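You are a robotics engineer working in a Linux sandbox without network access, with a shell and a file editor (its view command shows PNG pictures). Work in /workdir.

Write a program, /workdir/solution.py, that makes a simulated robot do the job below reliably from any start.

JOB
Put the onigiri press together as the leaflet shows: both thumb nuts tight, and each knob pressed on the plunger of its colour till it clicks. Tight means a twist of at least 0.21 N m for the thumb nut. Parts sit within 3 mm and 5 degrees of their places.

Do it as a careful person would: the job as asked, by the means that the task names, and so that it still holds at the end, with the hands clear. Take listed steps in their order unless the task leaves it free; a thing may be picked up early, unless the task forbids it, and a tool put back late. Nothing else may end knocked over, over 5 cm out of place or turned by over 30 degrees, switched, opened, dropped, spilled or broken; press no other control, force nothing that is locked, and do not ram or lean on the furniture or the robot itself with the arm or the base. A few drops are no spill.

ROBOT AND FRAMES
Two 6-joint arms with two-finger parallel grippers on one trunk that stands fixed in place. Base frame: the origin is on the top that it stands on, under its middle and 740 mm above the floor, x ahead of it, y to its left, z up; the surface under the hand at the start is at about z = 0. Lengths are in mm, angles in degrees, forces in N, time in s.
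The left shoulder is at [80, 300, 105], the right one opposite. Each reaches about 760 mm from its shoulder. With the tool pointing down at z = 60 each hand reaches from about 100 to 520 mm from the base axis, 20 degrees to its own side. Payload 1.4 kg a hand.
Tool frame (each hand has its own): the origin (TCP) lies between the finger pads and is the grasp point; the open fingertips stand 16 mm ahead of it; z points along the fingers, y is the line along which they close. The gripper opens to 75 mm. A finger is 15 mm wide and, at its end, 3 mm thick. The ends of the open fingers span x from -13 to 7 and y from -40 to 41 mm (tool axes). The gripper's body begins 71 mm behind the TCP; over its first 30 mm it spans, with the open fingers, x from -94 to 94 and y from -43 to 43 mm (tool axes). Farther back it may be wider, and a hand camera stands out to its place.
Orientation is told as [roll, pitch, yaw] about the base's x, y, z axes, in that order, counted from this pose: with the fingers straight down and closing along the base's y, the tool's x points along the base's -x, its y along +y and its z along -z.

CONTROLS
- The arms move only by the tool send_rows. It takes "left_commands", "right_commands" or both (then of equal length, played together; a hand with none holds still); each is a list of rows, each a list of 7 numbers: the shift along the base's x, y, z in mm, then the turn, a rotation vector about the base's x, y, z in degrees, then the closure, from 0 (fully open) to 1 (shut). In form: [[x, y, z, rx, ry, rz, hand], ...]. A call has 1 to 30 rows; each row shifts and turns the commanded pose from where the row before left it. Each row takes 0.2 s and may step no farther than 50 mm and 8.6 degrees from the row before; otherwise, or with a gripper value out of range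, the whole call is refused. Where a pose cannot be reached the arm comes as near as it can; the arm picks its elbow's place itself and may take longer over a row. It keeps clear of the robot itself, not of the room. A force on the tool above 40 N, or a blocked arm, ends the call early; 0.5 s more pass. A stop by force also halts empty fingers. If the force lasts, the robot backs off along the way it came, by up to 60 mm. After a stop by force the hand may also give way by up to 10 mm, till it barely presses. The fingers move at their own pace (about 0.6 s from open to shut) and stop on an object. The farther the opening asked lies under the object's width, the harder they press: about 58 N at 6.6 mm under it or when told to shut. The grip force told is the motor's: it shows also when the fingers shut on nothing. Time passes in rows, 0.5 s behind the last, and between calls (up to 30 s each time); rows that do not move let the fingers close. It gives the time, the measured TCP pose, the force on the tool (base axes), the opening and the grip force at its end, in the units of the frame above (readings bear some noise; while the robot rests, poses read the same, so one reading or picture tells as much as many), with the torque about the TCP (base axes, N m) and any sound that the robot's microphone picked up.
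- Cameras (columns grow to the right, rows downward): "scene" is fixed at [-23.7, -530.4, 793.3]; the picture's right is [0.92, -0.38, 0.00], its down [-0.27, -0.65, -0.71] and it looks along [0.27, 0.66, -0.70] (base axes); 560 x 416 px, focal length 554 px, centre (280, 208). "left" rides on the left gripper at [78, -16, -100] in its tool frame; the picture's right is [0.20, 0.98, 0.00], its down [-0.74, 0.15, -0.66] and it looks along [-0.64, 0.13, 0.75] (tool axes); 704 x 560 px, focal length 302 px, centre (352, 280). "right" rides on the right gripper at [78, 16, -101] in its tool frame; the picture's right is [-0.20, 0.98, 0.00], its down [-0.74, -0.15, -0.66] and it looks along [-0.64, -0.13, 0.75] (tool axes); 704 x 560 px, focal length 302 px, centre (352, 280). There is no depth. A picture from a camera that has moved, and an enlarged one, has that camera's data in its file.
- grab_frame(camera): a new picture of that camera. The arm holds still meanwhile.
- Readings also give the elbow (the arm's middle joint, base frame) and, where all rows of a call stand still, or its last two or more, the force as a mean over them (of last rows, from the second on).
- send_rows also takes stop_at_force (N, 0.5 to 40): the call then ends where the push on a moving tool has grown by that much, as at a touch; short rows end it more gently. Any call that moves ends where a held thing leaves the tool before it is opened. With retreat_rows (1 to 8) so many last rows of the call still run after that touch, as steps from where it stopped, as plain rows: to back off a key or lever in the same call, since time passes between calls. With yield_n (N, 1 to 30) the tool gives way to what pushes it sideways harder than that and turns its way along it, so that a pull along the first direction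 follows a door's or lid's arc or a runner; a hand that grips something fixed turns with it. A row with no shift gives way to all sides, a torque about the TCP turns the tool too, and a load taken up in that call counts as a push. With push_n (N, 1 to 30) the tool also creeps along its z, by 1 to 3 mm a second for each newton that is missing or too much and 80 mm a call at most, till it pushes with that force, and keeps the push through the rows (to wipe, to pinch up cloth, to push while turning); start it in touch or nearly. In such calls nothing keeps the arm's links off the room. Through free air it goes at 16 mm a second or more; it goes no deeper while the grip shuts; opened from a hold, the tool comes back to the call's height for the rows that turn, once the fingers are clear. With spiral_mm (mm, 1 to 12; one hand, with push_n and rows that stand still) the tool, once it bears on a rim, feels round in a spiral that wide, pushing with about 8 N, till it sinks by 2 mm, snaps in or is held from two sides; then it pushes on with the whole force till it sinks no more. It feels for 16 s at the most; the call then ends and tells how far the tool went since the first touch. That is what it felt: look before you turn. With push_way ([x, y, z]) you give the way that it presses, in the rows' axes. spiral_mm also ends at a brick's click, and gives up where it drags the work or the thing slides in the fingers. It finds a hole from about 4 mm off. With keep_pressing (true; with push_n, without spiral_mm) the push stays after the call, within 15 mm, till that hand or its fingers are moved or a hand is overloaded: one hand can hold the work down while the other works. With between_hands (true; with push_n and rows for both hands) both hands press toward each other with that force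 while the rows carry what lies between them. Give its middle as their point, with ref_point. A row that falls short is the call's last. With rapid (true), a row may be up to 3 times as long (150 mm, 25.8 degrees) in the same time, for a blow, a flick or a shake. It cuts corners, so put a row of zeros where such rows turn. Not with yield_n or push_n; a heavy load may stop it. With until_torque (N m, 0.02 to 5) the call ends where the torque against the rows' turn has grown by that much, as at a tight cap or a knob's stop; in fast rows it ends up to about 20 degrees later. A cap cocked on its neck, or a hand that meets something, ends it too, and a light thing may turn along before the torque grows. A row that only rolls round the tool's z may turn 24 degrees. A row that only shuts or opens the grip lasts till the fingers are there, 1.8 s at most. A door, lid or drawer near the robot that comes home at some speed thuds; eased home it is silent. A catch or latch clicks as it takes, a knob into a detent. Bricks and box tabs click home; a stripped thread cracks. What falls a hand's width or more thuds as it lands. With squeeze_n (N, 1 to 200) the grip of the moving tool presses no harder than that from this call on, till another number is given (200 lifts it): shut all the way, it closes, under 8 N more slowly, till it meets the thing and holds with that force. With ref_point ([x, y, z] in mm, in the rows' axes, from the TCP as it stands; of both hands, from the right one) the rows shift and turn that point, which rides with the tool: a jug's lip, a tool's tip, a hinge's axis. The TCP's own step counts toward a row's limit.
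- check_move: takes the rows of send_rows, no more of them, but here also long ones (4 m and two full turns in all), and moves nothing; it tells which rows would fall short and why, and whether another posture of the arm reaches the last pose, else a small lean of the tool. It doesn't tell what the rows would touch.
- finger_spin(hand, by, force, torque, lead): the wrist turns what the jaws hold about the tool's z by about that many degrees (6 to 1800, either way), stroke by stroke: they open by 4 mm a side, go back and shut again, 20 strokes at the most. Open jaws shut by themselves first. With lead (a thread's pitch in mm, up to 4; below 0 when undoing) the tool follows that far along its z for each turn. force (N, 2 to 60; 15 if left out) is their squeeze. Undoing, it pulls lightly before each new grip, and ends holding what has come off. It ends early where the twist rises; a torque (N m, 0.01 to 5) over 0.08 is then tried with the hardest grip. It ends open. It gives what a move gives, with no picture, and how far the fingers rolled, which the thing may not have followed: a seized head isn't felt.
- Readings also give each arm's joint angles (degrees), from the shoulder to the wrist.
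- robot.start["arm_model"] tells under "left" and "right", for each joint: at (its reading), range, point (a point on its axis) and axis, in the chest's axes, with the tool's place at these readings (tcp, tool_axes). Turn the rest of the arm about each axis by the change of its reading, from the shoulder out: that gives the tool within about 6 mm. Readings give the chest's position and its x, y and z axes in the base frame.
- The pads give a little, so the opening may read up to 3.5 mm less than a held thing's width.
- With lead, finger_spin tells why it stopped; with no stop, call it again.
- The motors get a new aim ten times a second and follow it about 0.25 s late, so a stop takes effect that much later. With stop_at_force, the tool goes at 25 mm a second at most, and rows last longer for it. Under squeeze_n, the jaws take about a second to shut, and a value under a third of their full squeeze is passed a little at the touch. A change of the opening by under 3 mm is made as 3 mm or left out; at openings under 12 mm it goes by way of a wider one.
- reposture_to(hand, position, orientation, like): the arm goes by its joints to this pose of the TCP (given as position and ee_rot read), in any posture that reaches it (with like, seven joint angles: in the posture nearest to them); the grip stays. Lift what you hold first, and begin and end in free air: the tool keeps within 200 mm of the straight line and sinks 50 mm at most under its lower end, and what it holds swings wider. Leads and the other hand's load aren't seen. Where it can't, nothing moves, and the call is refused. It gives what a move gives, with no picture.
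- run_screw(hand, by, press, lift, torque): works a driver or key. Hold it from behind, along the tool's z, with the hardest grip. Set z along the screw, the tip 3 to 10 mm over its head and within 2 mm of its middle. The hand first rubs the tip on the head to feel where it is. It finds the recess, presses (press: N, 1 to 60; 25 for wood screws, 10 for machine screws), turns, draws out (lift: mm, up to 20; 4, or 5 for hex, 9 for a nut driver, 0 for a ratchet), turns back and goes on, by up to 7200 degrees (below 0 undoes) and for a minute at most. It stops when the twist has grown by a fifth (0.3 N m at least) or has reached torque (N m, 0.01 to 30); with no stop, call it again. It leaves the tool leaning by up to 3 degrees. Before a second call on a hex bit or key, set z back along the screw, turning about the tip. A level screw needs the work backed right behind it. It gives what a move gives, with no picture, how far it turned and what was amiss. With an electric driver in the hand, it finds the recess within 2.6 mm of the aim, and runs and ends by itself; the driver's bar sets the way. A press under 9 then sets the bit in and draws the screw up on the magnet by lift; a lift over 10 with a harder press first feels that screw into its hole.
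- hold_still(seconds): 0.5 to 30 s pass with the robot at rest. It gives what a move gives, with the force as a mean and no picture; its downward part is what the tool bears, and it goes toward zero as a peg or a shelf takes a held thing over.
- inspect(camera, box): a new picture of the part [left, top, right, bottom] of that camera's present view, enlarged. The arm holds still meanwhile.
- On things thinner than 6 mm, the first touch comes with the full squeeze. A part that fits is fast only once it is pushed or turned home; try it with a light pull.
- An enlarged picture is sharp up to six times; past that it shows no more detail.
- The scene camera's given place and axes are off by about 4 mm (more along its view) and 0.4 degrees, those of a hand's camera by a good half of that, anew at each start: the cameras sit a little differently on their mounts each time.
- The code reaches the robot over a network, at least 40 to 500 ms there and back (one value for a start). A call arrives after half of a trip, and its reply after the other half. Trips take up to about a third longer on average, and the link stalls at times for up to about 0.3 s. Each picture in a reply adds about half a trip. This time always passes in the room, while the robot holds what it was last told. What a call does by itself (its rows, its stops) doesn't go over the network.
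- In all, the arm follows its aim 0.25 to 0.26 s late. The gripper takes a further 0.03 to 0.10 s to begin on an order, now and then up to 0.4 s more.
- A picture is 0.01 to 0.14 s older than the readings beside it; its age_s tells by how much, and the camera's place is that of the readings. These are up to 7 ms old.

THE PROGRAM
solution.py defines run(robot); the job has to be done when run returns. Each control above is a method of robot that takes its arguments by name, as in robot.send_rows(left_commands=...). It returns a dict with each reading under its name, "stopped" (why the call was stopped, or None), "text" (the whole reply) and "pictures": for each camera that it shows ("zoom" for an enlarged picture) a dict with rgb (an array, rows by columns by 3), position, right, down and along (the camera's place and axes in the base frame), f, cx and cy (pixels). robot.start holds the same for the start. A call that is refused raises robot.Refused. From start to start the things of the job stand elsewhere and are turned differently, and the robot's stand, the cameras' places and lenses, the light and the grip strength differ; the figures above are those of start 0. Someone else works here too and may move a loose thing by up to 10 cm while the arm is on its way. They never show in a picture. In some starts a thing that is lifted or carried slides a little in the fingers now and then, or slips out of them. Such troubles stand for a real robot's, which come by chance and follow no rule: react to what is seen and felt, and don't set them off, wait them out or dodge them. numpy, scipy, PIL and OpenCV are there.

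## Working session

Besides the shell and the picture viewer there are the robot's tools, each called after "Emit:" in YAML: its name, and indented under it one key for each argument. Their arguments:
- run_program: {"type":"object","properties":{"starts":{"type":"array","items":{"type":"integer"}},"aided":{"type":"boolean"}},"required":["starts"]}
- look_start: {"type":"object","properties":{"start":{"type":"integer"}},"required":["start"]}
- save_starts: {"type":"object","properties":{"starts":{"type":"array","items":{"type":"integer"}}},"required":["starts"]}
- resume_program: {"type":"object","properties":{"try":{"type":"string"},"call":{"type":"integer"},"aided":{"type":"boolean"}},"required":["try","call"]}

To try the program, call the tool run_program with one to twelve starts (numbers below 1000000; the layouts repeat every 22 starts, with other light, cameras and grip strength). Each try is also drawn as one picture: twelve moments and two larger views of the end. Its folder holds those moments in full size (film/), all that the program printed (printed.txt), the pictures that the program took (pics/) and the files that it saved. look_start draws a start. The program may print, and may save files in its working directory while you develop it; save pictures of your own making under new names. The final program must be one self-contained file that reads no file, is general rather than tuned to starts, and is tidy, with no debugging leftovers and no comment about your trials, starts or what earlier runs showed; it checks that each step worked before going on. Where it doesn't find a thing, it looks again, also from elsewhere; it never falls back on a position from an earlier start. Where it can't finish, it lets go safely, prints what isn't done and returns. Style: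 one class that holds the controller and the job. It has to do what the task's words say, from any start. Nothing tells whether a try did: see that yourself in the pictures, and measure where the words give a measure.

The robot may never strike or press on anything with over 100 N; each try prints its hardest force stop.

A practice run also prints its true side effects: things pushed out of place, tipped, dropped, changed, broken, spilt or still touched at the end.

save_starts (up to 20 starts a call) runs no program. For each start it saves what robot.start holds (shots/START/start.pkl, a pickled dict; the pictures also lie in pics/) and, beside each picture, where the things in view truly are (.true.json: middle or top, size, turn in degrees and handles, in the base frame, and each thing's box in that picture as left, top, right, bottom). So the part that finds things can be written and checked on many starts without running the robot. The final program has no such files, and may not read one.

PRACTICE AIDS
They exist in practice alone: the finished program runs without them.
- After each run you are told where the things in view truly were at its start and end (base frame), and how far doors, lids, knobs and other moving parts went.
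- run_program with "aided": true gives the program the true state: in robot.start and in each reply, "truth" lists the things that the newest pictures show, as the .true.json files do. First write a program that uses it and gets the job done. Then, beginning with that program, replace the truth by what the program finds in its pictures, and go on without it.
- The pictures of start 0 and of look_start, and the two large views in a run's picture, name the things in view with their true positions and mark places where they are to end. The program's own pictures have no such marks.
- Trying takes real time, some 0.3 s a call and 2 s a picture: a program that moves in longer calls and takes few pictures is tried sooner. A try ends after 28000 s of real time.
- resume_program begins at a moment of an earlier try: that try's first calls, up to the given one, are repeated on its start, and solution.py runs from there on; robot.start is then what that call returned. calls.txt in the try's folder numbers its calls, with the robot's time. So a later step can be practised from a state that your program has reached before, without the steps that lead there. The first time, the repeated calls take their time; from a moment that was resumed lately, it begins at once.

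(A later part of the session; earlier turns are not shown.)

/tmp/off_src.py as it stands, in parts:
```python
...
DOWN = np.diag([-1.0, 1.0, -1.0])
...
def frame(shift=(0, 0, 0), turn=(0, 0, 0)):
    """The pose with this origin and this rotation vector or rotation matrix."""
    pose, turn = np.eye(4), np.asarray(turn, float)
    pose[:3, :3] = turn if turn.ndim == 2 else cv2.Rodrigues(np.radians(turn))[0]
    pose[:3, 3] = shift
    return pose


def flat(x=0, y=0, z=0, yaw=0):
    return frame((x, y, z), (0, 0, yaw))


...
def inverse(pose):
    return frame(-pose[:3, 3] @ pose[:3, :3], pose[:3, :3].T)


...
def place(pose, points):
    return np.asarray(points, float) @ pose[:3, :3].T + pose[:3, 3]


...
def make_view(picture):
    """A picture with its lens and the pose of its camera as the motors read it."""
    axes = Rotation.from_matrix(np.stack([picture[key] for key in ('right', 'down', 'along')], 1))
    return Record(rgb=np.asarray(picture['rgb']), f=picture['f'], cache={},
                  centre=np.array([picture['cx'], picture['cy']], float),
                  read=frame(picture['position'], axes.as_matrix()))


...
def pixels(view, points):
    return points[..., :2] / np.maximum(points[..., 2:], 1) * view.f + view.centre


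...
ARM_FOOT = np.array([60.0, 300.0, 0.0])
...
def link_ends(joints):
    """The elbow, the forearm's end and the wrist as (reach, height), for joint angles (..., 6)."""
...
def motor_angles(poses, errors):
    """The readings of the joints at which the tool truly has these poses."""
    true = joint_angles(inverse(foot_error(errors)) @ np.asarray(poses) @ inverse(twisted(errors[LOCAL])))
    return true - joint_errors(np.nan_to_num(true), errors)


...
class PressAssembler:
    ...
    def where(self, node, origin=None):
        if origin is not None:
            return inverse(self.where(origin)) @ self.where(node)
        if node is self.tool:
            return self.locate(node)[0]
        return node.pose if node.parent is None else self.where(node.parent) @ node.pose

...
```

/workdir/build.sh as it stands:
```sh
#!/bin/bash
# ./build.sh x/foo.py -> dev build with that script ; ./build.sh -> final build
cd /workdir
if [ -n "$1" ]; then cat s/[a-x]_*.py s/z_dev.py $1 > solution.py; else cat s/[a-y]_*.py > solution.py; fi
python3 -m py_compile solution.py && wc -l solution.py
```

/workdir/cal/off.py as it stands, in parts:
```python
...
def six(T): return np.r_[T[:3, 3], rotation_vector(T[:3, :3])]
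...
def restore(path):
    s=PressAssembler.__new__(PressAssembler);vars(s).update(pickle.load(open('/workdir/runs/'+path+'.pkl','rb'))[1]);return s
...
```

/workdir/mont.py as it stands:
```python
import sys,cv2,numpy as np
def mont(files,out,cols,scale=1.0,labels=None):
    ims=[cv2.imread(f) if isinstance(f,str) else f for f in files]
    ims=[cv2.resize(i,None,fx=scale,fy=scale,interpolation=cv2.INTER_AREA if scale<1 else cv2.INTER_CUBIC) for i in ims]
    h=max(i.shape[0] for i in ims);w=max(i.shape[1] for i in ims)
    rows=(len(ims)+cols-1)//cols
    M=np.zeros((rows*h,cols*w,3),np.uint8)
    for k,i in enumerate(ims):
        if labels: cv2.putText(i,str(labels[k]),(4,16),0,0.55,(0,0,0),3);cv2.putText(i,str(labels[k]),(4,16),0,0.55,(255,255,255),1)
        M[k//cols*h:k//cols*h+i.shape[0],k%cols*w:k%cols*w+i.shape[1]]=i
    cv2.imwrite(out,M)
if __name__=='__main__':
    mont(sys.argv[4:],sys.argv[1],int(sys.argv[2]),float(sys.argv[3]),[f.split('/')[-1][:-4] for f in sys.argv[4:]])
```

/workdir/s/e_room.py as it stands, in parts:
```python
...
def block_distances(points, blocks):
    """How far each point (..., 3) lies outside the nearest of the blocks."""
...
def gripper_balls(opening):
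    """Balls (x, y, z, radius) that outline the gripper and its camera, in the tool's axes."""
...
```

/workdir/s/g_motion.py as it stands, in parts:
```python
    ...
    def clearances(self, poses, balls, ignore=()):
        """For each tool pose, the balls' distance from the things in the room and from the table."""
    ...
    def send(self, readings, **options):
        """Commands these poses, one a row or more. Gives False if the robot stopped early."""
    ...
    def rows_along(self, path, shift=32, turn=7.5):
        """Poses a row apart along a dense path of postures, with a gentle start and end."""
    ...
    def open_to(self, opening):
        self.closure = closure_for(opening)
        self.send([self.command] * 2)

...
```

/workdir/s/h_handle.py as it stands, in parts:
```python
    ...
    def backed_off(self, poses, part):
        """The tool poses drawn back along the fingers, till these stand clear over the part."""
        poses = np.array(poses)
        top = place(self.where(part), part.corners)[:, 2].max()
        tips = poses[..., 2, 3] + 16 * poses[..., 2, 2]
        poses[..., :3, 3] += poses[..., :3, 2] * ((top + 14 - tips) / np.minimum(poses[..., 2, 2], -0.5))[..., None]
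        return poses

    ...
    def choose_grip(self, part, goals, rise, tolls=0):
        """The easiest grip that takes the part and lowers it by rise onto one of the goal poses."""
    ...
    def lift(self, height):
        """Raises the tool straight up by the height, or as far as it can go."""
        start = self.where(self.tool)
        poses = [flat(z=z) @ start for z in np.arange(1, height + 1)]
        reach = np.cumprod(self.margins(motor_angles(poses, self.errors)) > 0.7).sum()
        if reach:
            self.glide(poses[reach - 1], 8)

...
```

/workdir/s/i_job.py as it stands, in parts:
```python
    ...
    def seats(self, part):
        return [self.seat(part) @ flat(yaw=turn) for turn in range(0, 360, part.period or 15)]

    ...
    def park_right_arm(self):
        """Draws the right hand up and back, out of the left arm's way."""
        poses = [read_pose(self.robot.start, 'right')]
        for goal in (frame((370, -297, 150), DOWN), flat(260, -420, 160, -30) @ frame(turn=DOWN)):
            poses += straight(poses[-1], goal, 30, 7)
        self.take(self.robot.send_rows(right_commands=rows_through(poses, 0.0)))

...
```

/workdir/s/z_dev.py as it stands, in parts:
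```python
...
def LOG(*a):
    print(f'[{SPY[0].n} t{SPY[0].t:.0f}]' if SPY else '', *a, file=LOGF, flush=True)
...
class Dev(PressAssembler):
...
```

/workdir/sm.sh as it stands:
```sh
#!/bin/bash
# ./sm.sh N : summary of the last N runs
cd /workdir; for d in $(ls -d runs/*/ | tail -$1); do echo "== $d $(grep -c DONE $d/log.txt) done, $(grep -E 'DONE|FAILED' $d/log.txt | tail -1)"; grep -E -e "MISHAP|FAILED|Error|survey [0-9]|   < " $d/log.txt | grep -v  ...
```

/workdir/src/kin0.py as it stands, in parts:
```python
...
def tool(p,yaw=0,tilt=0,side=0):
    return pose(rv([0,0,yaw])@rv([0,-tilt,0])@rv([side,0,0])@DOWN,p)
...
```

Emit:
run_program:
  starts: [1,2,3,4,7,8,16,18]

```text
start 1: the program crashed; ended at 163 s after 150 calls; force stops 0; side effects: press round ring is still touched; picture: runs/031_start1/film.png
truly, at the start (base frame, mm): onigiri press base middle [256.0, 129.0, 57.0], turned -94.0 degrees; mould plate middle [404.0, 135.0, 9.0], turned -88.0 degrees; heart ring middle [110.0, 169.0, 18.0], turned 117.0 degrees; heart plunger middle [163.0, -55.0, 45.0], turned 8.0 degrees; triangle ring middle [93.0, 37.0, 18.0], turned 11.0 degrees; triangle plunger middle [296.0, -105.0, 45.0], turned 114.0 degrees; round ring middle [429.0, -131.0, 18.0], turned 81.0 degrees; round plunger middle [398.0, -35.0, 45.0], turned 71.0 degrees; guide bar middle [489.0, 144.0, 6.0], turned 91.0 degrees; pink knob middle [282.0, 338.0, 15.0], turned 60.0 degrees; yellow knob middle [160.0, 252.0, 15.0], turned -112.0 degrees; green knob middle [170.0, 311.0, 15.0], turned 162.0 degrees; thumb nut middle [351.0, 325.0, 9.0], turned 0.0 degrees; thumb nut middle [454.0, 333.0, 9.0], turned 32.0 degrees; upper bento tier middle [405.0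, -265.0, 26.0], turned -87.0 degrees; green divider middle [270.0, -285.0, 25.0], turned -90.0 degrees
truly, at the end (base frame, mm): onigiri press base middle [256.0, 129.0, 57.0], turned -94.0 degrees; mould plate middle [256.0, 129.0, 29.0], turned -94.0 degrees; heart ring middle [260.0, 193.0, 49.0], turned -93.0 degrees; heart plunger middle [163.0, -55.0, 45.0], turned 8.0 degrees; triangle ring middle [261.0, 129.0, 49.0], turned -94.0 degrees; triangle plunger middle [296.0, -105.0, 45.0], turned 114.0 degrees; round ring middle [432.0, -133.0, 36.0], turned 81.0 degrees; round plunger middle [398.0, -35.0, 45.0], turned 71.0 degrees; guide bar middle [489.0, 144.0, 6.0], turned 91.0 degrees; pink knob middle [282.0, 338.0, 15.0], turned 60.0 degrees; yellow knob middle [160.0, 252.0, 15.0], turned -112.0 degrees; pink band middle [190.0, -440.0, 50.0], turned -90.0 degrees; upper bento tier middle [405.0, -265.0, 26.0], turned -87.0 degrees; bento box middle [320.0, -475.0, 23.0], turned -90.0 degrees; green divider middle [270.0, -325.0, 25.0], turned -90.0 degrees; green divider middle [270.0, -205.0, 25.0], turned -90.0 degrees
CRASH
Traceback (most recent call last):
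  File "solution.py", line 1794, in run
    a.state()
    ~~~~~~~^^
  File "solution.py", line 1768, in state
    if p.pose is not None: LOG('    ', p.name, 'sure' if p.sure else 'hint', six(s.where(p)))
                                                                                 ~~~~~~~^^^
  File "solution.py", line 808, in where
    return node.pose if node.parent is None else self.where(node.parent) @ node.pose
                                                 ~~~~~~~~~~^^^^^^^^^^^^^
  File "solution.py", line 807, in where
    return self.locate(node)[0]
           ~~~~~~~~~~~^^^^^^
  File "solution.py", line 786, in locate
    node.true = true_poses(joints, self.errors)[0]
                ~~~~~~~~~~^^^^^^^^^^^^^^^^^^^^^
  File "solution.py", line 612, in true_poses
    return foot_error(errors) @ tool_poses(joints + joint_errors(joints, errors)) @ twisted(errors[LOCAL])
                                                    ~~~~~~~~~~~~^^^^^^^^^^^^^^^^
  File "solution.py", line 595, in joint_errors
    tool = tool_poses(joints)
  File "solution.py", line 568, in tool_poses
    poses[:, :3, :3] = (swing * Rotation.from_euler('YXZ', angles, degrees=True)).as_matrix() @ DOWN
                        ~~~~~~^~~~~~~~~~~~~~~~~~~~~~~~~~~~~~~~~~~~~~~~~~~~~~~~~~
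  File "scipy/spatial/transform/_rotation.pyx", line 2692, in scipy.spatial.transform._rotation.Rotation.__mul__
  File "scipy/spatial/transform/_rotation.pyx", line 870, in scipy.spatial.transform._rotation.Rotation.__init__
ValueError: Found zero norm quaternions in `quat`.

start 2: the program ran to its end; ended at 765 s after 564 calls; force stops 0; side effects: none; picture: runs/031_start2/film.png
truly, at the start (base frame, mm): onigiri press base middle [283.0, 172.0, 57.0], turned -90.0 degrees; mould plate middle [395.0, 146.0, 9.0], turned -84.0 degrees; heart ring middle [94.0, -11.0, 18.0], turned 75.0 degrees; heart plunger middle [323.0, -74.0, 45.0], turned -158.0 degrees; triangle ring middle [152.0, 191.0, 18.0], turned 71.0 degrees; triangle plunger middle [169.0, 66.0, 45.0], turned -72.0 degrees; round ring middle [223.0, -79.0, 18.0], turned -136.0 degrees; round plunger middle [373.0, -2.0, 45.0], turned -19.0 degrees; guide bar middle [473.0, 80.0, 6.0], turned -91.0 degrees; pink knob middle [378.0, 398.0, 15.0], turned 65.0 degrees; yellow knob middle [227.0, 375.0, 15.0], turned 119.0 degrees; green knob middle [194.0, 280.0, 15.0], turned 102.0 degrees; thumb nut middle [474.0, 397.0, 9.0], turned 18.0 degrees; thumb nut middle [413.0, 333.0, 9.0], turned -44.0 degrees; upper bento tier middle [405.0, -215.0, 26.0], turned -87.0 degrees; green divider middle [270.0, -275.0, 25.0], turned -90.0 degrees
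truly, at the end (base frame, mm): onigiri press base middle [283.0, 172.0, 57.0], turned -90.0 degrees; mould plate middle [283.0, 171.0, 29.0], turned -89.0 degrees; heart ring middle [282.0, 234.0, 49.0], turned -90.0 degrees; heart plunger middle [283.0, 233.0, 82.0], turned -89.0 degrees; triangle ring middle [280.0, 168.0, 49.0], turned 151.0 degrees; triangle plunger middle [287.0, 170.0, 82.0], turned -89.0 degrees; round ring middle [284.0, 109.0, 49.0], turned 2.0 degrees; round plunger middle [285.0, 109.0, 82.0], turned -18.0 degrees; guide bar middle [284.0, 171.0, 97.0], turned -90.0 degrees; pink knob middle [283.0, 233.0, 128.0], turned 41.0 degrees; yellow knob middle [283.0, 170.0, 128.0], turned 40.0 degrees; green knob middle [285.0, 109.0, 128.0], turned 89.0 degrees; thumb nut middle [284.0, 56.0, 111.0], turned -65.0 degrees; thumb nut middle [282.0, 288.0, 111.0], turned -66.0 degrees; pink band middle [190.0, -390.0, 50.0], turned -90.0 degrees; bento box middle [320.0, -425.0, 23.0], turned -90.0 degrees
END [] cpu 52

start 3: the program ran to its end; ended at 954 s after 440 calls; force stops 0; side effects: none; picture: runs/031_start3/film.png
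truly, at the start (base frame, mm): onigiri press base middle [326.0, 270.0, 57.0], turned -91.0 degrees; mould plate middle [420.0, 260.0, 9.0], turned -89.0 degrees; heart ring middle [345.0, 483.0, 18.0], turned 91.0 degrees; heart plunger middle [185.0, 194.0, 45.0], turned -44.0 degrees; triangle ring middle [232.0, 308.0, 18.0], turned -101.0 degrees; triangle plunger middle [246.0, 1.0, 45.0], turned -25.0 degrees; round ring middle [151.0, 97.0, 18.0], turned -132.0 degrees; round plunger middle [455.0, 94.0, 45.0], turned -86.0 degrees; guide bar middle [527.0, 230.0, 6.0], turned -95.0 degrees; pink knob middle [212.0, 381.0, 15.0], turned 165.0 degrees; yellow knob middle [420.0, 447.0, 15.0], turned 8.0 degrees; green knob middle [145.0, 297.0, 15.0], turned 121.0 degrees; thumb nut middle [470.0, 396.0, 9.0], turned -95.0 degrees; folded blue t-shirt middle [205.0, 659.0, 30.0], turned -89.0 degrees; folded blue t-shirt middle [211.0, 665.0, 10.0], turned -91.0 degrees; bento box middle [370.0, -325.0, 23.0], turned -90.0 degrees
truly, at the end (base frame, mm): onigiri press base middle [326.0, 270.0, 57.0], turned -91.0 degrees; mould plate middle [341.0, 265.0, 35.0], turned -93.0 degrees; heart ring middle [345.0, 483.0, 18.0], turned 91.0 degrees; heart plunger middle [185.0, 194.0, 45.0], turned -44.0 degrees; triangle ring middle [232.0, 308.0, 18.0], turned -101.0 degrees; triangle plunger middle [246.0, 1.0, 45.0], turned -25.0 degrees; round ring middle [151.0, 97.0, 18.0], turned -132.0 degrees; round plunger middle [455.0, 94.0, 45.0], turned -86.0 degrees; guide bar middle [527.0, 230.0, 6.0], turned -95.0 degrees; green knob middle [145.0, 297.0, 15.0], turned 121.0 degrees; thumb nut middle [470.0, 396.0, 9.0], turned -95.0 degrees; pink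 band middle [240.0, -290.0, 50.0], turned -90.0 degrees; bento box middle [370.0, -325.0, 23.0], turned -90.0 degrees; upper bento tier middle [455.0, -115.0, 26.0], turned -87.0 degrees; press leaflet middle [669.0, 270.0, 133.0], turned -90.0 degrees; bento lid middle [500.0, -325.0, 20.0], turned -92.0 degrees
CRASH

start 4: the program ran to its end; ended at 1240 s after 801 calls; force stops 0; side effects: none; picture: runs/031_start4/film.png
truly, at the start (base frame, mm): onigiri press base middle [349.0, 174.0, 57.0], turned -87.0 degrees; mould plate middle [453.0, 175.0, 9.0], turned -91.0 degrees; heart ring middle [324.0, 363.0, 18.0], turned 136.0 degrees; heart plunger middle [307.0, -76.0, 45.0], turned 130.0 degrees; triangle ring middle [238.0, 109.0, 18.0], turned 103.0 degrees; triangle plunger middle [477.0, -70.0, 45.0], turned 78.0 degrees; round ring middle [123.0, 103.0, 18.0], turned -118.0 degrees; round plunger middle [376.0, -38.0, 45.0], turned -1.0 degrees; guide bar middle [520.0, 177.0, 6.0], turned -88.0 degrees; pink knob middle [223.0, 302.0, 15.0], turned -164.0 degrees; yellow knob middle [225.0, 378.0, 15.0], turned 53.0 degrees; green knob middle [143.0, 314.0, 15.0], turned 90.0 degrees; thumb nut middle [460.0, 386.0, 9.0], turned -101.0 degrees; thumb nut middle [439.0, 321.0, 9.0], turned 119.0 degrees; green divider middle [320.0, -275.0, 25.0], turned -90.0 degrees; green divider middle [320.0, -235.0, 25.0], turned -90.0 degrees
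truly, at the end (base frame, mm): onigiri press base middle [349.0, 174.0, 57.0], turned -87.0 degrees; mould plate middle [349.0, 173.0, 29.0], turned -88.0 degrees; heart ring middle [345.0, 236.0, 49.0], turned -88.0 degrees; heart plunger middle [347.0, 236.0, 82.0], turned -88.0 degrees; triangle ring middle [346.0, 178.0, 49.0], turned 32.0 degrees; triangle plunger middle [347.0, 170.0, 82.0], turned 153.0 degrees; round ring middle [350.0, 111.0, 49.0], turned 38.0 degrees; round plunger middle [351.0, 111.0, 82.0], turned 4.0 degrees; guide bar middle [350.0, 173.0, 97.0], turned -87.0 degrees; pink knob middle [347.0, 236.0, 128.0], turned 139.0 degrees; yellow knob middle [349.0, 174.0, 128.0], turned -32.0 degrees; green knob middle [175.0, 78.0, 14.0], turned 75.0 degrees; thumb nut middle [354.0, 58.0, 111.0], turned -154.0 degrees; thumb nut middle [344.0, 289.0, 111.0], turned 119.0 degrees; pink band middle [240.0, -390.0, 50.0], turned -90.0 degrees; bento box middle [370.0, -425.0, 23.0], turned -90.0 degrees
  r = _umath_linalg.det(a, signature=signature)
CRASH

start 7: the program ran to its end; ended at 661 s after 515 calls; force stops 0; side effects: none; picture: runs/031_start7/film.png
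truly, at the start (base frame, mm): onigiri press base middle [367.0, 207.0, 57.0], turned -91.0 degrees; mould plate middle [467.0, 215.0, 9.0], turned -87.0 degrees; heart ring middle [247.0, 211.0, 18.0], turned -47.0 degrees; heart plunger middle [325.0, -35.0, 45.0], turned 144.0 degrees; triangle ring middle [243.0, 314.0, 18.0], turned 28.0 degrees; triangle plunger middle [113.0, 41.0, 45.0], turned -55.0 degrees; round ring middle [232.0, 43.0, 18.0], turned -149.0 degrees; round plunger middle [416.0, -22.0, 45.0], turned 173.0 degrees; guide bar middle [534.0, 220.0, 6.0], turned -89.0 degrees; pink knob middle [289.0, 389.0, 15.0], turned -176.0 degrees; yellow knob middle [76.0, 111.0, 15.0], turned 20.0 degrees; thumb nut middle [387.0, 407.0, 9.0], turned -104.0 degrees; thumb nut middle [165.0, 279.0, 9.0], turned 60.0 degrees; bento box middle [370.0, -375.0, 23.0], turned -90.0 degrees; green divider middle [320.0, -225.0, 25.0], turned -90.0 degrees; green divider middle [320.0, -185.0, 25.0], turned -90.0 degrees
truly, at the end (base frame, mm): onigiri press base middle [367.0, 207.0, 57.0], turned -91.0 degrees; mould plate middle [367.0, 206.0, 29.0], turned -91.0 degrees; heart ring middle [368.0, 269.0, 49.0], turned -92.0 degrees; heart plunger middle [368.0, 268.0, 82.0], turned -94.0 degrees; triangle ring middle [371.0, 206.0, 49.0], turned -91.0 degrees; triangle plunger middle [366.0, 210.0, 82.0], turned 29.0 degrees; round plunger middle [364.0, 144.0, 82.0], turned -173.0 degrees; guide bar middle [367.0, 207.0, 97.0], turned -91.0 degrees; pink knob middle [289.0, 389.0, 15.0], turned -176.0 degrees; yellow knob middle [76.0, 111.0, 15.0], turned 20.0 degrees; green knob middle [157.0, 217.0, 15.0], turned 160.0 degrees; thumb nut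 middle [369.0, 323.0, 111.0], turned -110.0 degrees; thumb nut middle [165.0, 279.0, 9.0], turned 60.0 degrees; pink band middle [240.0, -340.0, 50.0], turned -90.0 degrees; bento box middle [370.0, -375.0, 23.0], turned -90.0 degrees; green divider middle [320.0, -225.0, 25.0], turned -90.0 degrees
END ['second thumb nut', 'pink knob', 'yellow knob', 'green knob'] cpu 41

start 8: the program ran to its end; ended at 62 s after 31 calls; force stops 0; side effects: none; picture: runs/031_start8/film.png
truly, at the start (base frame, mm): onigiri press base middle [357.0, 134.0, 57.0], turned -91.0 degrees; mould plate middle [457.0, 142.0, 9.0], turned -89.0 degrees; heart ring middle [251.0, 294.0, 18.0], turned -176.0 degrees; heart plunger middle [446.0, -40.0, 45.0], turned 6.0 degrees; triangle ring middle [160.0, 286.0, 18.0], turned 168.0 degrees; triangle plunger middle [280.0, -75.0, 45.0], turned 101.0 degrees; round ring middle [159.0, -95.0, 18.0], turned -132.0 degrees; round plunger middle [130.0, 89.0, 45.0], turned -65.0 degrees; guide bar middle [527.0, 91.0, 6.0], turned -87.0 degrees; pink knob middle [229.0, 97.0, 15.0], turned 28.0 degrees; yellow knob middle [250.0, 21.0, 15.0], turned -48.0 degrees; green knob middle [391.0, 360.0, 15.0], turned -5.0 degrees; thumb nut middle [112.0, 192.0, 9.0], turned 39.0 degrees; thumb nut middle [337.0, 324.0, 9.0], turned 133.0 degrees; green divider middle [320.0, -285.0, 25.0], turned -90.0 degrees; upper bento tier middle [455.0, -265.0, 26.0], turned -87.0 degrees
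truly, at the end (base frame, mm): onigiri press base middle [357.0, 134.0, 57.0], turned -91.0 degrees; mould plate middle [440.0, 188.0, 9.0], turned -89.0 degrees; heart ring middle [251.0, 294.0, 18.0], turned -176.0 degrees; heart plunger middle [446.0, -40.0, 45.0], turned 6.0 degrees; triangle ring middle [160.0, 286.0, 18.0], turned 168.0 degrees; triangle plunger middle [280.0, -75.0, 45.0], turned 101.0 degrees; round ring middle [159.0, -95.0, 18.0], turned -132.0 degrees; round plunger middle [130.0, 89.0, 45.0], turned -65.0 degrees; guide bar middle [527.0, 91.0, 6.0], turned -87.0 degrees; pink knob middle [229.0, 97.0, 15.0], turned 28.0 degrees; yellow knob middle [250.0, 21.0, 15.0], turned -48.0 degrees; green knob middle [391.0, 360.0, 15.0], turned -5.0 degrees; thumb nut middle [112.0, 192.0, 9.0], turned 39.0 degrees; thumb nut middle [337.0, 324.0, 9.0], turned 133.0 degrees; pink band middle [240.0, -440.0, 50.0], turned -90.0 degrees; green divider middle [320.0, -325.0, 25.0], turned -90.0 degrees
END ['mould plate', 'heart ring', 'triangle ring', 'round ring', 'heart plunger', 'triangle plunger', 'round plunger', 'guide bar', 'first thumb nut', 'second thumb nut', 'pink knob', 'yellow knob', 'green knob'] cpu 31

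start 16: the program ran to its end; ended at 588 s after 452 calls; force stops 0; side effects: none; picture: runs/031_start16/film.png
truly, at the start (base frame, mm): onigiri press base middle [350.0, 170.0, 57.0], turned -90.0 degrees; mould plate middle [473.0, 30.0, 9.0], turned 88.0 degrees; heart ring middle [353.0, -65.0, 18.0], turned 103.0 degrees; heart plunger middle [225.0, 259.0, 45.0], turned -34.0 degrees; triangle ring middle [171.0, 172.0, 18.0], turned 160.0 degrees; triangle plunger middle [191.0, -160.0, 45.0], turned -149.0 degrees; round ring middle [179.0, -43.0, 18.0], turned 35.0 degrees; round plunger middle [222.0, 69.0, 45.0], turned -122.0 degrees; guide bar middle [540.0, 170.0, 6.0], turned -91.0 degrees; pink knob middle [456.0, 319.0, 15.0], turned 78.0 degrees; yellow knob middle [325.0, 366.0, 15.0], turned 55.0 degrees; green knob middle [252.0, 337.0, 15.0], turned -51.0 degrees; thumb nut middle [273.0, 130.0, 9.0], turned -93.0 degrees; thumb nut middle [140.0, 291.0, 9.0], turned -178.0 degrees; green divider middle [320.0, -275.0, 25.0], turned -90.0 degrees; green divider middle [320.0, -235.0, 25.0], turned -90.0 degrees
truly, at the end (base frame, mm): onigiri press base middle [350.0, 170.0, 57.0], turned -90.0 degrees; mould plate middle [350.0, 170.0, 29.0], turned -90.0 degrees; heart ring middle [350.0, 233.0, 49.0], turned -90.0 degrees; heart plunger middle [351.0, 232.0, 82.0], turned -90.0 degrees; triangle ring middle [354.0, 170.0, 49.0], turned -90.0 degrees; triangle plunger middle [354.0, 171.0, 82.0], turned -90.0 degrees; round ring middle [350.0, 107.0, 49.0], turned 175.0 degrees; round plunger middle [350.0, 108.0, 82.0], turned -93.0 degrees; guide bar middle [350.0, 169.0, 97.0], turned -90.0 degrees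; pink knob middle [456.0, 319.0, 15.0], turned 78.0 degrees; yellow knob middle [325.0, 366.0, 15.0], turned 55.0 degrees; green knob middle [252.0, 337.0, 15.0], turned -51.0 degrees; thumb nut middle [350.0, 286.0, 111.0], turned 158.0 degrees; thumb nut middle [140.0, 291.0, 9.0], turned -178.0 degrees; pink band middle [240.0, -390.0, 50.0], turned -90.0 degrees; bento box middle [370.0, -425.0, 23.0], turned -90.0 degrees
END ['second thumb nut', 'pink knob', 'yellow knob', 'green knob'] cpu 81

start 18: the program ran to its end; ended at 693 s after 526 calls; force stops 0; side effects: none; picture: runs/031_start18/film.png
truly, at the start (base frame, mm): onigiri press base middle [317.0, 346.0, 57.0], turned -86.0 degrees; mould plate middle [457.0, 300.0, 9.0], turned 92.0 degrees; heart ring middle [169.0, 326.0, 18.0], turned -129.0 degrees; heart plunger middle [124.0, 121.0, 45.0], turned -87.0 degrees; triangle ring middle [316.0, 556.0, 18.0], turned 56.0 degrees; triangle plunger middle [217.0, 218.0, 45.0], turned -105.0 degrees; round ring middle [275.0, 119.0, 18.0], turned -81.0 degrees; round plunger middle [418.0, 146.0, 45.0], turned 142.0 degrees; guide bar middle [540.0, 370.0, 6.0], turned -91.0 degrees; pink knob middle [460.0, 499.0, 15.0], turned 90.0 degrees; yellow knob middle [171.0, 456.0, 15.0], turned 29.0 degrees; green knob middle [245.0, 598.0, 15.0], turned 167.0 degrees; thumb nut middle [201.0, 531.0, 9.0], turned -135.0 degrees; thumb nut middle [438.0, 584.0, 9.0], turned -136.0 degrees; bento box middle [370.0, -225.0, 23.0], turned -90.0 degrees; bento lid middle [500.0, -225.0, 20.0], turned -92.0 degrees
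truly, at the end (base frame, mm): onigiri press base middle [317.0, 346.0, 57.0], turned -86.0 degrees; mould plate middle [317.0, 347.0, 29.0], turned -86.0 degrees; heart ring middle [312.0, 410.0, 49.0], turned -86.0 degrees; heart plunger middle [312.0, 409.0, 82.0], turned -86.0 degrees; triangle ring middle [321.0, 347.0, 49.0], turned -87.0 degrees; triangle plunger middle [321.0, 346.0, 82.0], turned -85.0 degrees; round ring middle [321.0, 284.0, 49.0], turned 44.0 degrees; round plunger middle [321.0, 284.0, 82.0], turned 150.0 degrees; guide bar middle [317.0, 346.0, 97.0], turned -86.0 degrees; pink knob middle [313.0, 409.0, 128.0], turned 81.0 degrees; yellow knob middle [317.0, 346.0, 128.0], turned -44.0 degrees; green knob middle [321.0, 284.0, 128.0], turned 100.0 degrees; thumb nut middle [325.0, 231.0, 111.0], turned 120.0 degrees; thumb nut middle [309.0, 462.0, 111.0], turned -153.0 degrees; pink band middle [240.0, -190.0, 50.0], turned -90.0 degrees; bento box middle [370.0, -225.0, 23.0], turned -90.0 degrees
END [] cpu 43
```

```bash
cd /workdir; ./sm.sh 8
```

```text
== runs/031_start1/ 3 done, [138 t150] DONE triangle ring wall 158
[20 t28] survey 14 6
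[54 t65]    < check_move None left hand would fall short: row 4, 5, 6 (row 4: the arm would meet the robot's body; short by 4.0 mm and 2.0 degrees; no clear posture reaches the last pose from here)
[56 t66]    < check_move None left hand would fall short: row 4, 5, 6 (row 4: the arm would meet the robot's body; short by 5.0 mm and 5.0 degrees; no clear posture reaches the last pose from here; it does with the tool 
[57 t66]    < check_move None left hand would fall short: row 4, 5, 6 (row 4: the arm would meet the robot's body; short by 4.0 mm and 3.0 degrees; no clear posture reaches the last pose from here; it does with the tool 
[58 t66]    < check_move None left hand would fall short: row 4, 5, 6 (row 4: the arm would meet the robot's body; short by 5.0 mm and 5.0 degrees; no clear posture reaches the last pose from here; it does with the tool 
[60 t68]    < check_move None left hand would fall short: row 4, 5 (row 4: the arm would meet the robot's body; short by 17.0 mm and 3.0 degrees; no clear posture reaches the last pose from here)
[62 t69]    < check_move None left hand would fall short: row 5, 6 (row 5: the arm would meet the robot's body; short by 36.0 mm and 1.0 degrees; no clear posture reaches the last pose from here; it does with the tool tu
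[63 t69]    < check_move None left hand would fall short: row 4, 5, 6 (row 4: the arm would meet the robot's body; short by 4.0 mm and 5.0 degrees; no clear posture reaches the last pose from here; it does with the tool 
[64 t69]    < check_move None left hand would fall short: row 4, 5 (row 4: the arm would meet the robot's body; short by 11.0 mm and 2.0 degrees; no clear posture reaches the last pose from here)
ValueError: Found zero norm quaternions in `quat`.
== runs/031_start16/ 9 done, [452 t588] FAILED second thumb nut wall 654
[56 t116] survey 14 20
[267 t357]    < send_rows stopped in row 12 (left hand): the force on the tool changed by as much as was asked; the commanded pose now lies on the row's line, as far along as the tool got 
[384 t537]    < check_move None left hand would fall short: row 5, 6 (row 5: the arm would meet the robot's body; short by 18.0 mm and 0.0 degrees; no clear posture reaches the last pose from here; it does with the tool 
[385 t537]    < check_move None left hand would fall short: row 4, 5, 6 (row 4: the arm would meet the robot's body; short by 4.0 mm and 2.0 degrees; no clear posture reaches the last pose from here; it does with the too
[387 t538]    < check_move None left hand would fall short: row 6 (row 6: the arm would meet the robot's body; short by 5.0 mm and 0.0 degrees; no clear posture reaches the last pose from here; it does with the tool turn
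[389 t541]    < check_move None left hand would fall short: row 5, 6 (row 5: the arm would meet the robot's body; short by 18.0 mm and 0.0 degrees; no clear posture reaches the last pose from here; it does with the tool 
[390 t541]    < check_move None left hand would fall short: row 4, 5, 6 (row 4: the arm would meet the robot's body; short by 4.0 mm and 2.0 degrees; no clear posture reaches the last pose from here; it does with the too
[392 t542]    < check_move None left hand would fall short: row 6 (row 6: the arm would meet the robot's body; short by 5.0 mm and 0.0 degrees; no clear posture reaches the last pose from here; it does with the tool turn
[392 t542] MISHAP RuntimeError('there is no way to grip the second thumb nut') | move_aside:1468 < fit:1555 < step:1709 < assemble:1721
[396 t546]    < check_move None left hand would fall short: row 5, 6 (row 5: the arm would meet the robot's body; short by 18.0 mm and 0.0 degrees; no clear posture reaches the last pose from here; it does with the tool 
[397 t546]    < check_move None left hand would fall short: row 4, 5, 6 (row 4: the arm would meet the robot's body; short by 4.0 mm and 2.0 degrees; no clear posture reaches the last pose from here; it does with the too
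[399 t547]    < check_move None left hand would fall short: row 6 (row 6: the arm would meet the robot's body; short by 4.0 mm and 0.0 degrees; no clear posture reaches the last pose from here; it does with the tool turn
[401 t550]    < check_move None left hand would fall short: row 5, 6 (row 5: the arm would meet the robot's body; short by 18.0 mm and 0.0 degrees; no clear posture reaches the last pose from here; it does with the tool 
[402 t550]    < check_move None left hand would fall short: row 4, 5, 6 (row 4: the arm would meet the robot's body; short by 4.0 mm and 2.0 degrees; no clear posture reaches the last pose from here; it does with the too
== runs/031_start18/ 13 done, [526 t693] DONE green knob wall 891
[15 t26] survey 14 6
[210 t250]    < send_rows stopped in row 11 (left hand): the force on the tool changed by as much as was asked; the commanded pose now lies on the row's line, as far along as the tool got 
== runs/031_start2/ 13 done, [564 t764] DONE green knob wall 971
[20 t38] survey 14 6
[206 t268]    < send_rows stopped in row 11 (left hand): the force on the tool changed by as much as was asked; the commanded pose now lies on the row's line, as far along as the tool got 
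[517 t711] MISHAP RuntimeError('no free way for the arm') | travel:1119 < carry:1402 < fit:1560 < step:1709 < assemble:1721
== runs/031_start3/ 0 done, 
[77 t132] survey 13 24
[89 t148]    < send_rows stopped in row 8 (left hand): the held thing left the tool; the commanded pose is now the measured one 
[89 t148] MISHAP RuntimeError('the arm was stopped: stopped in row 8 (left hand): the held thing left the tool; the commanded pose is now the measured one') | travel:1128 < carry:1402 < fit:1560 < step:1709 < assemble:17
[141 t289] MISHAP RuntimeError('the mould plate is not to be found') | pick:1327 < fit:1553 < step:1709 < assemble:1721
[272 t591] MISHAP RuntimeError('the mould plate is not to be found') | pick:1327 < fit:1553 < step:1709 < assemble:1721
[336 t740] MISHAP RuntimeError('the mould plate is not to be found') | pick:1327 < fit:1553 < step:1709 < assemble:1721
[406 t886] MISHAP RuntimeError('the mould plate is not to be found') | pick:1327 < fit:1553 < step:1709 < assemble:1721
ValueError: Found zero norm quaternions in `quat`.
== runs/031_start4/ 12 done, [579 t766] DONE yellow knob wall 957
[20 t32] survey 14 7
[266 t316]    < send_rows stopped in row 12 (left hand): the force on the tool changed by as much as was asked; the commanded pose now lies on the row's line, as far along as the tool got 
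[280 t338]    < send_rows stopped in row 12 (left hand): the force on the tool changed by as much as was asked; the commanded pose now lies on the row's line, as far along as the tool got 
[282 t344]    < send_rows stopped in row 3 (left hand): the force on the tool changed by as much as was asked; the commanded pose now lies on the row's line, as far along as the tool got 
[581 t768]    < check_move None left hand would fall short: row 5, 6 (row 5: the arm would meet the robot's body; short by 15.0 mm and 0.0 degrees; no clear posture reaches the last pose from here; it does with the tool 
[593 t779] MISHAP RuntimeError('no free way for the arm') | travel:1119 < carry:1402 < fit:1560 < step:1709 < assemble:1721
[597 t789]    < send_rows None the left forearm leant on something, up to 16 N
[599 t790]    < send_rows None the left forearm leant on something, up to 27 N
[600 t792]    < send_rows None the left forearm leant on something, up to 39 N
[601 t793]    < send_rows stopped in row 2 (left hand): the arm was blocked (forearm on something outside); the commanded pose is now the measured one the left forearm leant on something, up to 47 N | hardest press of ba
[602 t795]    < send_rows stopped in row 8 (left hand): the force on the tool changed by as much as was asked; the commanded pose now lies on the row's line, as far along as the tool got the left forearm leant on somethi
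[603 t799]    < send_rows None the left forearm leant on something, up to 20 N | hardest press of base, trunk or arm so far: 33 N | stops so far: 1
[604 t801]    < send_rows None the left forearm leant on something, up to 32 N | hardest press of base, trunk or arm so far: 33 N | stops so far: 1
[605 t805]    < send_rows None the left forearm leant on something, up to 30 N | hardest press of base, trunk or arm so far: 33 N | stops so far: 1
== runs/031_start7/ 9 done, [515 t652] FAILED second thumb nut wall 743
[24 t37] survey 14 6
[255 t361]    < send_rows stopped in row 4 (left hand): the force on the tool changed by as much as was asked; the commanded pose now lies on the row's line, as far along as the tool got 
[355 t542]    < send_rows stopped in row 4 (left hand): the arm was blocked (forearm on something outside); the commanded pose is now the measured one the left forearm leant on something, up to 11 N | stops so far: 1
[355 t542] MISHAP RuntimeError('the arm was stopped: stopped in row 4 (left hand): the arm was blocked (forearm on something outside); the commanded pose is now the measured one') | travel:1128 < pick:1348 < fit:1553 < s
[356 t544]    < send_rows None stops so far: 1
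[357 t546]    < send_rows None stops so far: 1
[360 t548]    < send_rows None stops so far: 1
[363 t551]    < send_rows None the left forearm leant on something, up to 11 N | stops so far: 1
[365 t553]    < send_rows None the left forearm leant on something, up to 36 N | stops so far: 1
[366 t555]    < send_rows stopped in row 4 (left hand): the arm was blocked (forearm on something outside); the commanded pose is now the measured one the left forearm leant on something, up to 44 N | stops so far: 2
[367 t556]    < send_rows None the left forearm leant on something, up to 4 N | stops so far: 2
[368 t558]    < send_rows None stops so far: 2
[369 t559]    < send_rows None stops so far: 2
[372 t562]    < send_rows None stops so far: 2
== runs/031_start8/ 0 done, [31 t62] FAILED mould plate wall 87
[16 t24] survey 14 5
[24 t37] MISHAP RuntimeError('there is no way to grip the mould plate') | move_aside:1468 < fit:1555 < step:1709 < assemble:1721
[26 t44] MISHAP RuntimeError('there is no way to grip the mould plate') | move_aside:1468 < fit:1555 < step:1709 < assemble:1721
[28 t49] MISHAP RuntimeError('there is no way to grip the mould plate') | move_aside:1468 < fit:1555 < step:1709 < assemble:1721
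[29 t53] MISHAP RuntimeError('there is no way to grip the mould plate') | move_aside:1468 < fit:1555 < step:1709 < assemble:1721
[30 t57] MISHAP RuntimeError('there is no way to grip the mould plate') | move_aside:1468 < fit:1555 < step:1709 < assemble:1721
[31 t62] MISHAP RuntimeError('there is no way to grip the mould plate') | move_aside:1468 < fit:1555 < step:1709 < assemble:1721
[31 t62] FAILED mould plate wall 87
```

```bash
cd /workdir; sed -n '/^\[34[5-9] /,/^\[367 /p' runs/031_start7/log.txt | cut -c1-260; echo; sed -n '/^\[579 /,/^\[602 /p' runs/031_start4/log.txt | cut -c1-260; ls runs/031_start7/film; grep -E "^ *(35[45]|36[56]) " runs/031_start7/calls.txt | cut -c1-300
```

```text
[348 t533]   look x3.3 0.1s guibar q0.67 v0.3; firthunut q0.74 v1.0
[348 t533] confirm first thumb nut True [ 0.14  0.23 -0.11 -0.04 -0.11 -0.  ]
[348 t533] DONE first thumb nut wall 590
[348 t533] CHECKPOINT first_thumb_nut call 348
[350 t535] plan second thumb nut -35 52.7 2.21
[352 t540] lag [ 1.7  -0.3   1.58 -0.28  0.68  2.19]
[353 t540]   look x1.0 0.1s bas q0.82 v0.4; pinkno q0.64 v0.6; grekno q0.93 v1.0; secthunut q0.80 v1.0
[355 t542]    < send_rows stopped in row 4 (left hand): the arm was blocked (forearm on something outside); the commanded pose is now the measured one the left forearm leant on something, up to 11 N | stops so far: 1
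[355 t542] MISHAP RuntimeError('the arm was stopped: stopped in row 4 (left hand): the arm was blocked (forearm on something outside); the commanded pose is now the measured one') | travel:1128 < pick:1348 < fit:1553 < step:1709 < assemble:1721
[356 t544]    < send_rows None stops so far: 1
[357 t546]    < send_rows None stops so far: 1
[358 t546] plan second thumb nut -35 52.7 2.2
[360 t548]    < send_rows None stops so far: 1
[360 t548] lag [-3.73 -0.36 -1.4   0.3  -0.92  0.08]
[361 t548]   look x1.0 0.1s pinkno q0.69 v0.5; grekno q0.93 v1.0; secthunut q0.82 v1.0
[363 t551]    < send_rows None the left forearm leant on something, up to 11 N | stops so far: 1
[363 t551] lag [ 9.96  1.12 10.6  -0.23  5.33 -0.38]
[364 t551]   look x3.3 0.1s grekno q0.79 v0.3; secthunut q0.56 v1.0
[365 t553]    < send_rows None the left forearm leant on something, up to 36 N | stops so far: 1
[366 t555]    < send_rows stopped in row 4 (left hand): the arm was blocked (forearm on something outside); the commanded pose is now the measured one the left forearm leant on something, up to 44 N | stops so far: 2
[367 t556]    < send_rows None the left forearm leant on something, up to 4 N | stops so far: 2

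[579 t766]   look x3.0 0.3s guibar~ q0.75 v0.4 c0.4; hearin q0.68 v0.3; pinkno q0.61 v0.4; tririn q0.67 v0.5; yelkno q0.61 v1.0; rourin q0.70 v0.4; rouplu q0.52 v0.3
[579 t766] confirm yellow knob True [ 0.97  1.93 -2.15 -0.48  0.13  0.  ]
[579 t766] DONE yellow knob wall 957
[579 t766] CHECKPOINT yellow_knob call 579
[581 t768]    < check_move None left hand would fall short: row 5, 6 (row 5: the arm would meet the robot's body; short by 15.0 mm and 0.0 degrees; no clear posture reaches the last pose from here; it does with the tool turned by [-11.0, 8.0, 7.0] degrees abou
[582 t768] plan green knob -40 55.2 7.68
[584 t772] lag [ 0.84 -0.6   1.64  0.02  0.41  1.42]
[585 t772]   look x1.0 0.2s bas q0.84 v0.3; moupla q0.62 v0.3; guibar q0.76 v0.3 c0.5; hearin q0.85 v0.6; heaplu q0.54 v0.3; pinkno q0.86 v0.4; tririn q0.84 v0.5; grekno q0.83 v1.0; firthunut q0.88 v0.6
[587 t774] lag [ 0.69 -0.86  0.92  0.04  0.15  1.41]
[588 t774]   look x3.3 0.1s grekno q0.86 v1.0
[591 t778] grip green knob 29.6 31.2
[593 t779]   look x3.3 0.1s grekno q0.91 v0.7
[593 t779] MISHAP RuntimeError('no free way for the arm') | travel:1119 < carry:1402 < fit:1560 < step:1709 < assemble:1721
[595 t783]   look x3.3 0.1s grekno q0.92 v0.7
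[597 t789]    < send_rows None the left forearm leant on something, up to 16 N
[597 t789] lag [-6.13  4.28 12.1  -1.62  1.21 -0.15]
[598 t789]   look x1.0 0.1s grekno q0.96 v0.7
[599 t790]    < send_rows None the left forearm leant on something, up to 27 N
[600 t792]    < send_rows None the left forearm leant on something, up to 39 N
[601 t793]    < send_rows stopped in row 2 (left hand): the arm was blocked (forearm on something outside); the commanded pose is now the measured one the left forearm leant on something, up to 47 N | hardest press of base, trunk or arm so far: 33 N | stops so
[602 t795]    < send_rows stopped in row 8 (left hand): the force on the tool changed by as much as was asked; the commanded pose now lies on the row's line, as far along as the tool got the left forearm leant on something, up to 31 N | hardest press of base, 
00_0s.png
01_26s.png
02_61s.png
03_83s.png
04_108s.png
05_160s.png
06_204s.png
07_287s.png
08_357s.png
09_445s.png
10_613s.png
11_661s.png
354 540.6 s check_move
355 542.3 s send_rows
365 553.1 s send_rows
366 554.7 s send_rows
```

View /workdir/runs/031_start7/film.png

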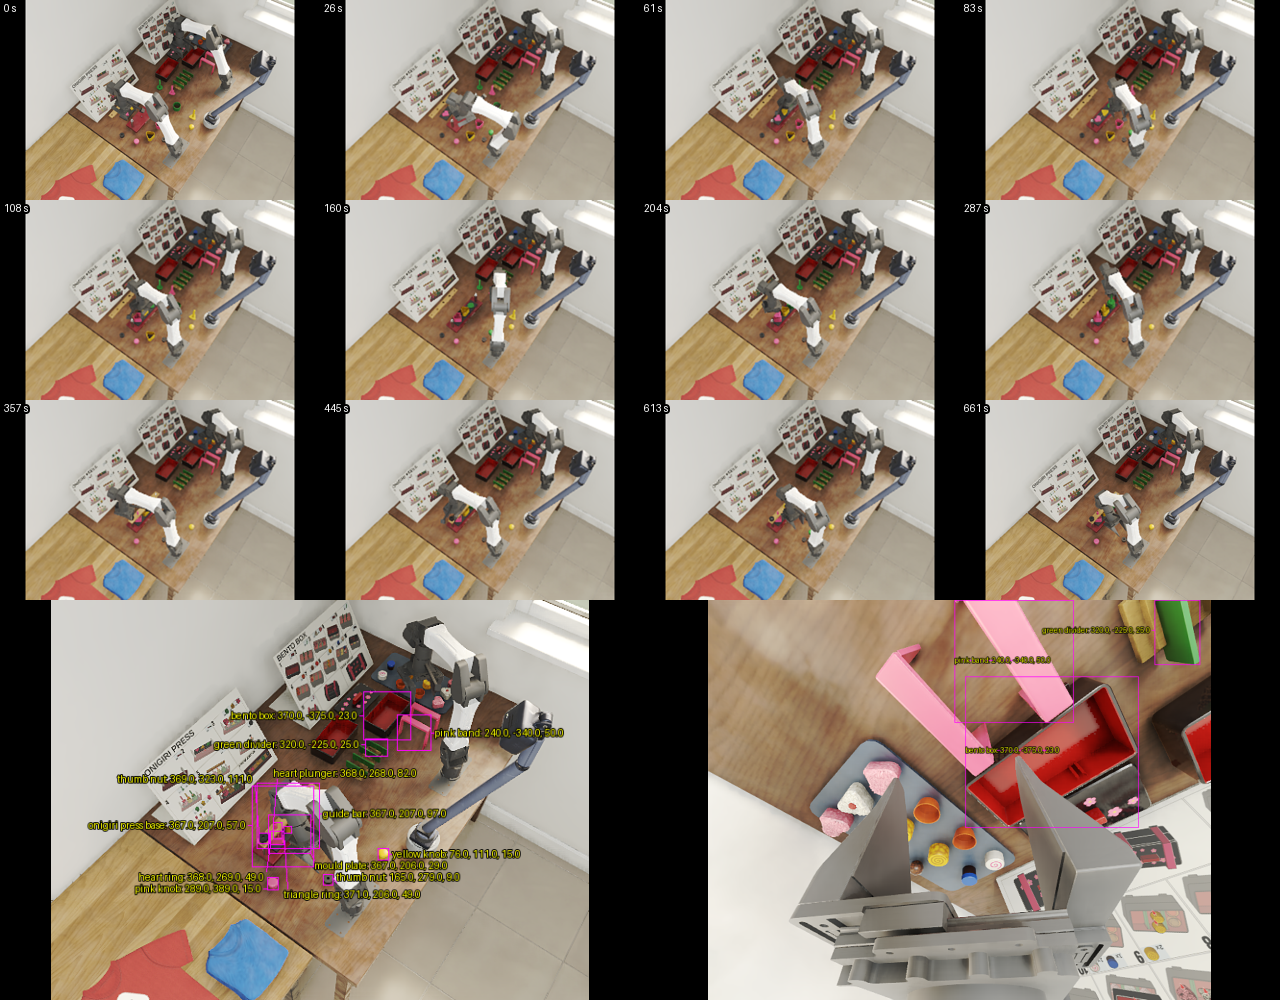

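```bash
cd /workdir/cal; cat > r3.py <<'E'
from off import *
class R:
    def check_move(s,**k): return {'text':'ok'}
    def send_rows(s,**k): return a.reply
a=restore('031_start7/first_thumb_nut');a.robot=R();n=a.parts['second thumb nut'];pl=a.choose_grip(n,a.seats(n),16)
T=a.where(n)@pl.way.pose
for P in (a.backed_off(T,n),T):
    q=motor_angles([P],a.errors)[0];sw=np.radians(-q[0]);print(q,six(P),a.clearances([P],gripper_balls(50),[n]))
    for r,h in link_ends(q):
        p=ARM_FOOT+[r*np.cos(sw),r*np.sin(sw),h];print('  ',p,[(x.name,block_distances(place(inverse(a.where(x)),p),x.blocks).round()) for x in a.parts.values() if x.parent is not None and x.kind in('nut','bar','plunger')])
E
python3 r3.py; python3 ../mont.py ../v/m.png 2 1 ../runs/031_start7/film/10_613s.png ../runs/031_start7/film/11_661s.png
```

```text
[  9.18  16.36 121.44  77.9   90.57   4.66] [ 184.1   276.26   45.19   -9.5  -144.75   -2.95] (array([10.1]), array([28.91]))
   [153.13 284.94 358.32] [('guide bar', np.float64(324.0)), ('heart plunger', np.float64(312.0)), ('triangle plunger', np.float64(319.0)), ('round plunger', np.float64(339.0)), ('first thumb nut', np.float64(313.0))]
   [359.45 251.58 217.16] [('guide bar', np.float64(115.0)), ('heart plunger', np.float64(91.0)), ('triangle plunger', np.float64(99.0)), ('round plunger', np.float64(137.0)), ('first thumb nut', np.float64(112.0))]
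   [316.82 258.47 157.06] [('guide bar', np.float64(65.0)), ('heart plunger', np.float64(55.0)), ('triangle plunger', np.float64(72.0)), ('round plunger', np.float64(123.0)), ('first thumb nut', np.float64(76.0))]
[  9.32  16.72 128.28  70.72  90.49   4.77] [ 166.46  278.57   19.77   -9.5  -144.75   -2.95] (array([12.07]), array([3.49]))
   [154.67 284.46 357.84] [('guide bar', np.float64(323.0)), ('heart plunger', np.float64(310.0)), ('triangle plunger', np.float64(318.0)), ('round plunger', np.float64(338.0)), ('first thumb nut', np.float64(312.0))]
   [341.8  253.75 191.59] [('guide bar', np.float64(90.0)), ('heart plunger', np.float64(68.0)), ('triangle plunger', np.float64(80.0)), ('round plunger', np.float64(125.0)), ('first thumb nut', np.float64(92.0))]
   [299.17 260.74 131.51] [('guide bar', np.float64(59.0)), ('heart plunger', np.float64(63.0)), ('triangle plunger', np.float64(80.0)), ('round plunger', np.float64(128.0)), ('first thumb nut', np.float64(78.0))]
```

View /workdir/v/m.png

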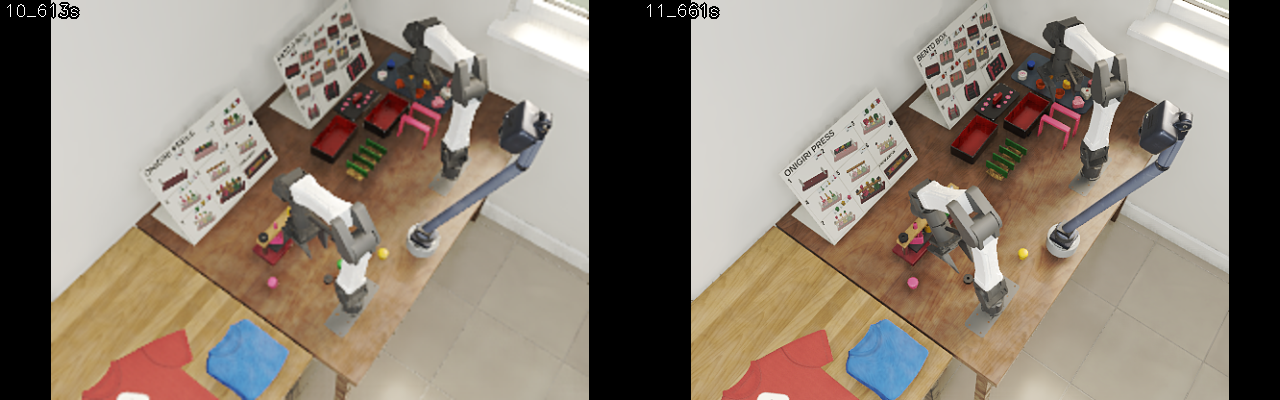

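```bash
cd /workdir; cat > x/c4.py <<'E'
def run(robot):
    a = Dev(robot); a.park_right_arm(); a.lift(25); out = []
    for T in (flat(250, 450, 170) @ frame(turn=(0, 35, 0)) @ frame(turn=DOWN), flat(330, 450, 220, 60) @ frame(turn=(0, -30, 0)) @ frame(turn=DOWN), flat(330, 450, 140, -70) @ frame(turn=DOWN)):
        q = motor_angles([T], a.errors)[0]; LOG(q)
        a.send(a.rows_along(np.linspace(a.tool.joints, q, 30))); a.open_to(44)
        v = make_view(robot.start['pictures']['scene'])
        c = pixels(v, place(inverse(v.read), place(a.where(a.tool), [-44, 0, -120])))
        p = a.robot.inspect(camera='scene', box=[int(x) for x in (c[0] - 94, c[1] - 70, c[0] + 94, c[1] + 70)])['pictures']['zoom']
        out.append((p, a.tool.joints, a.errors))
    pickle.dump(out, open('w.pkl', 'wb'))
E
./build.sh x/c4.py
```

```text
1794 solution.py
```

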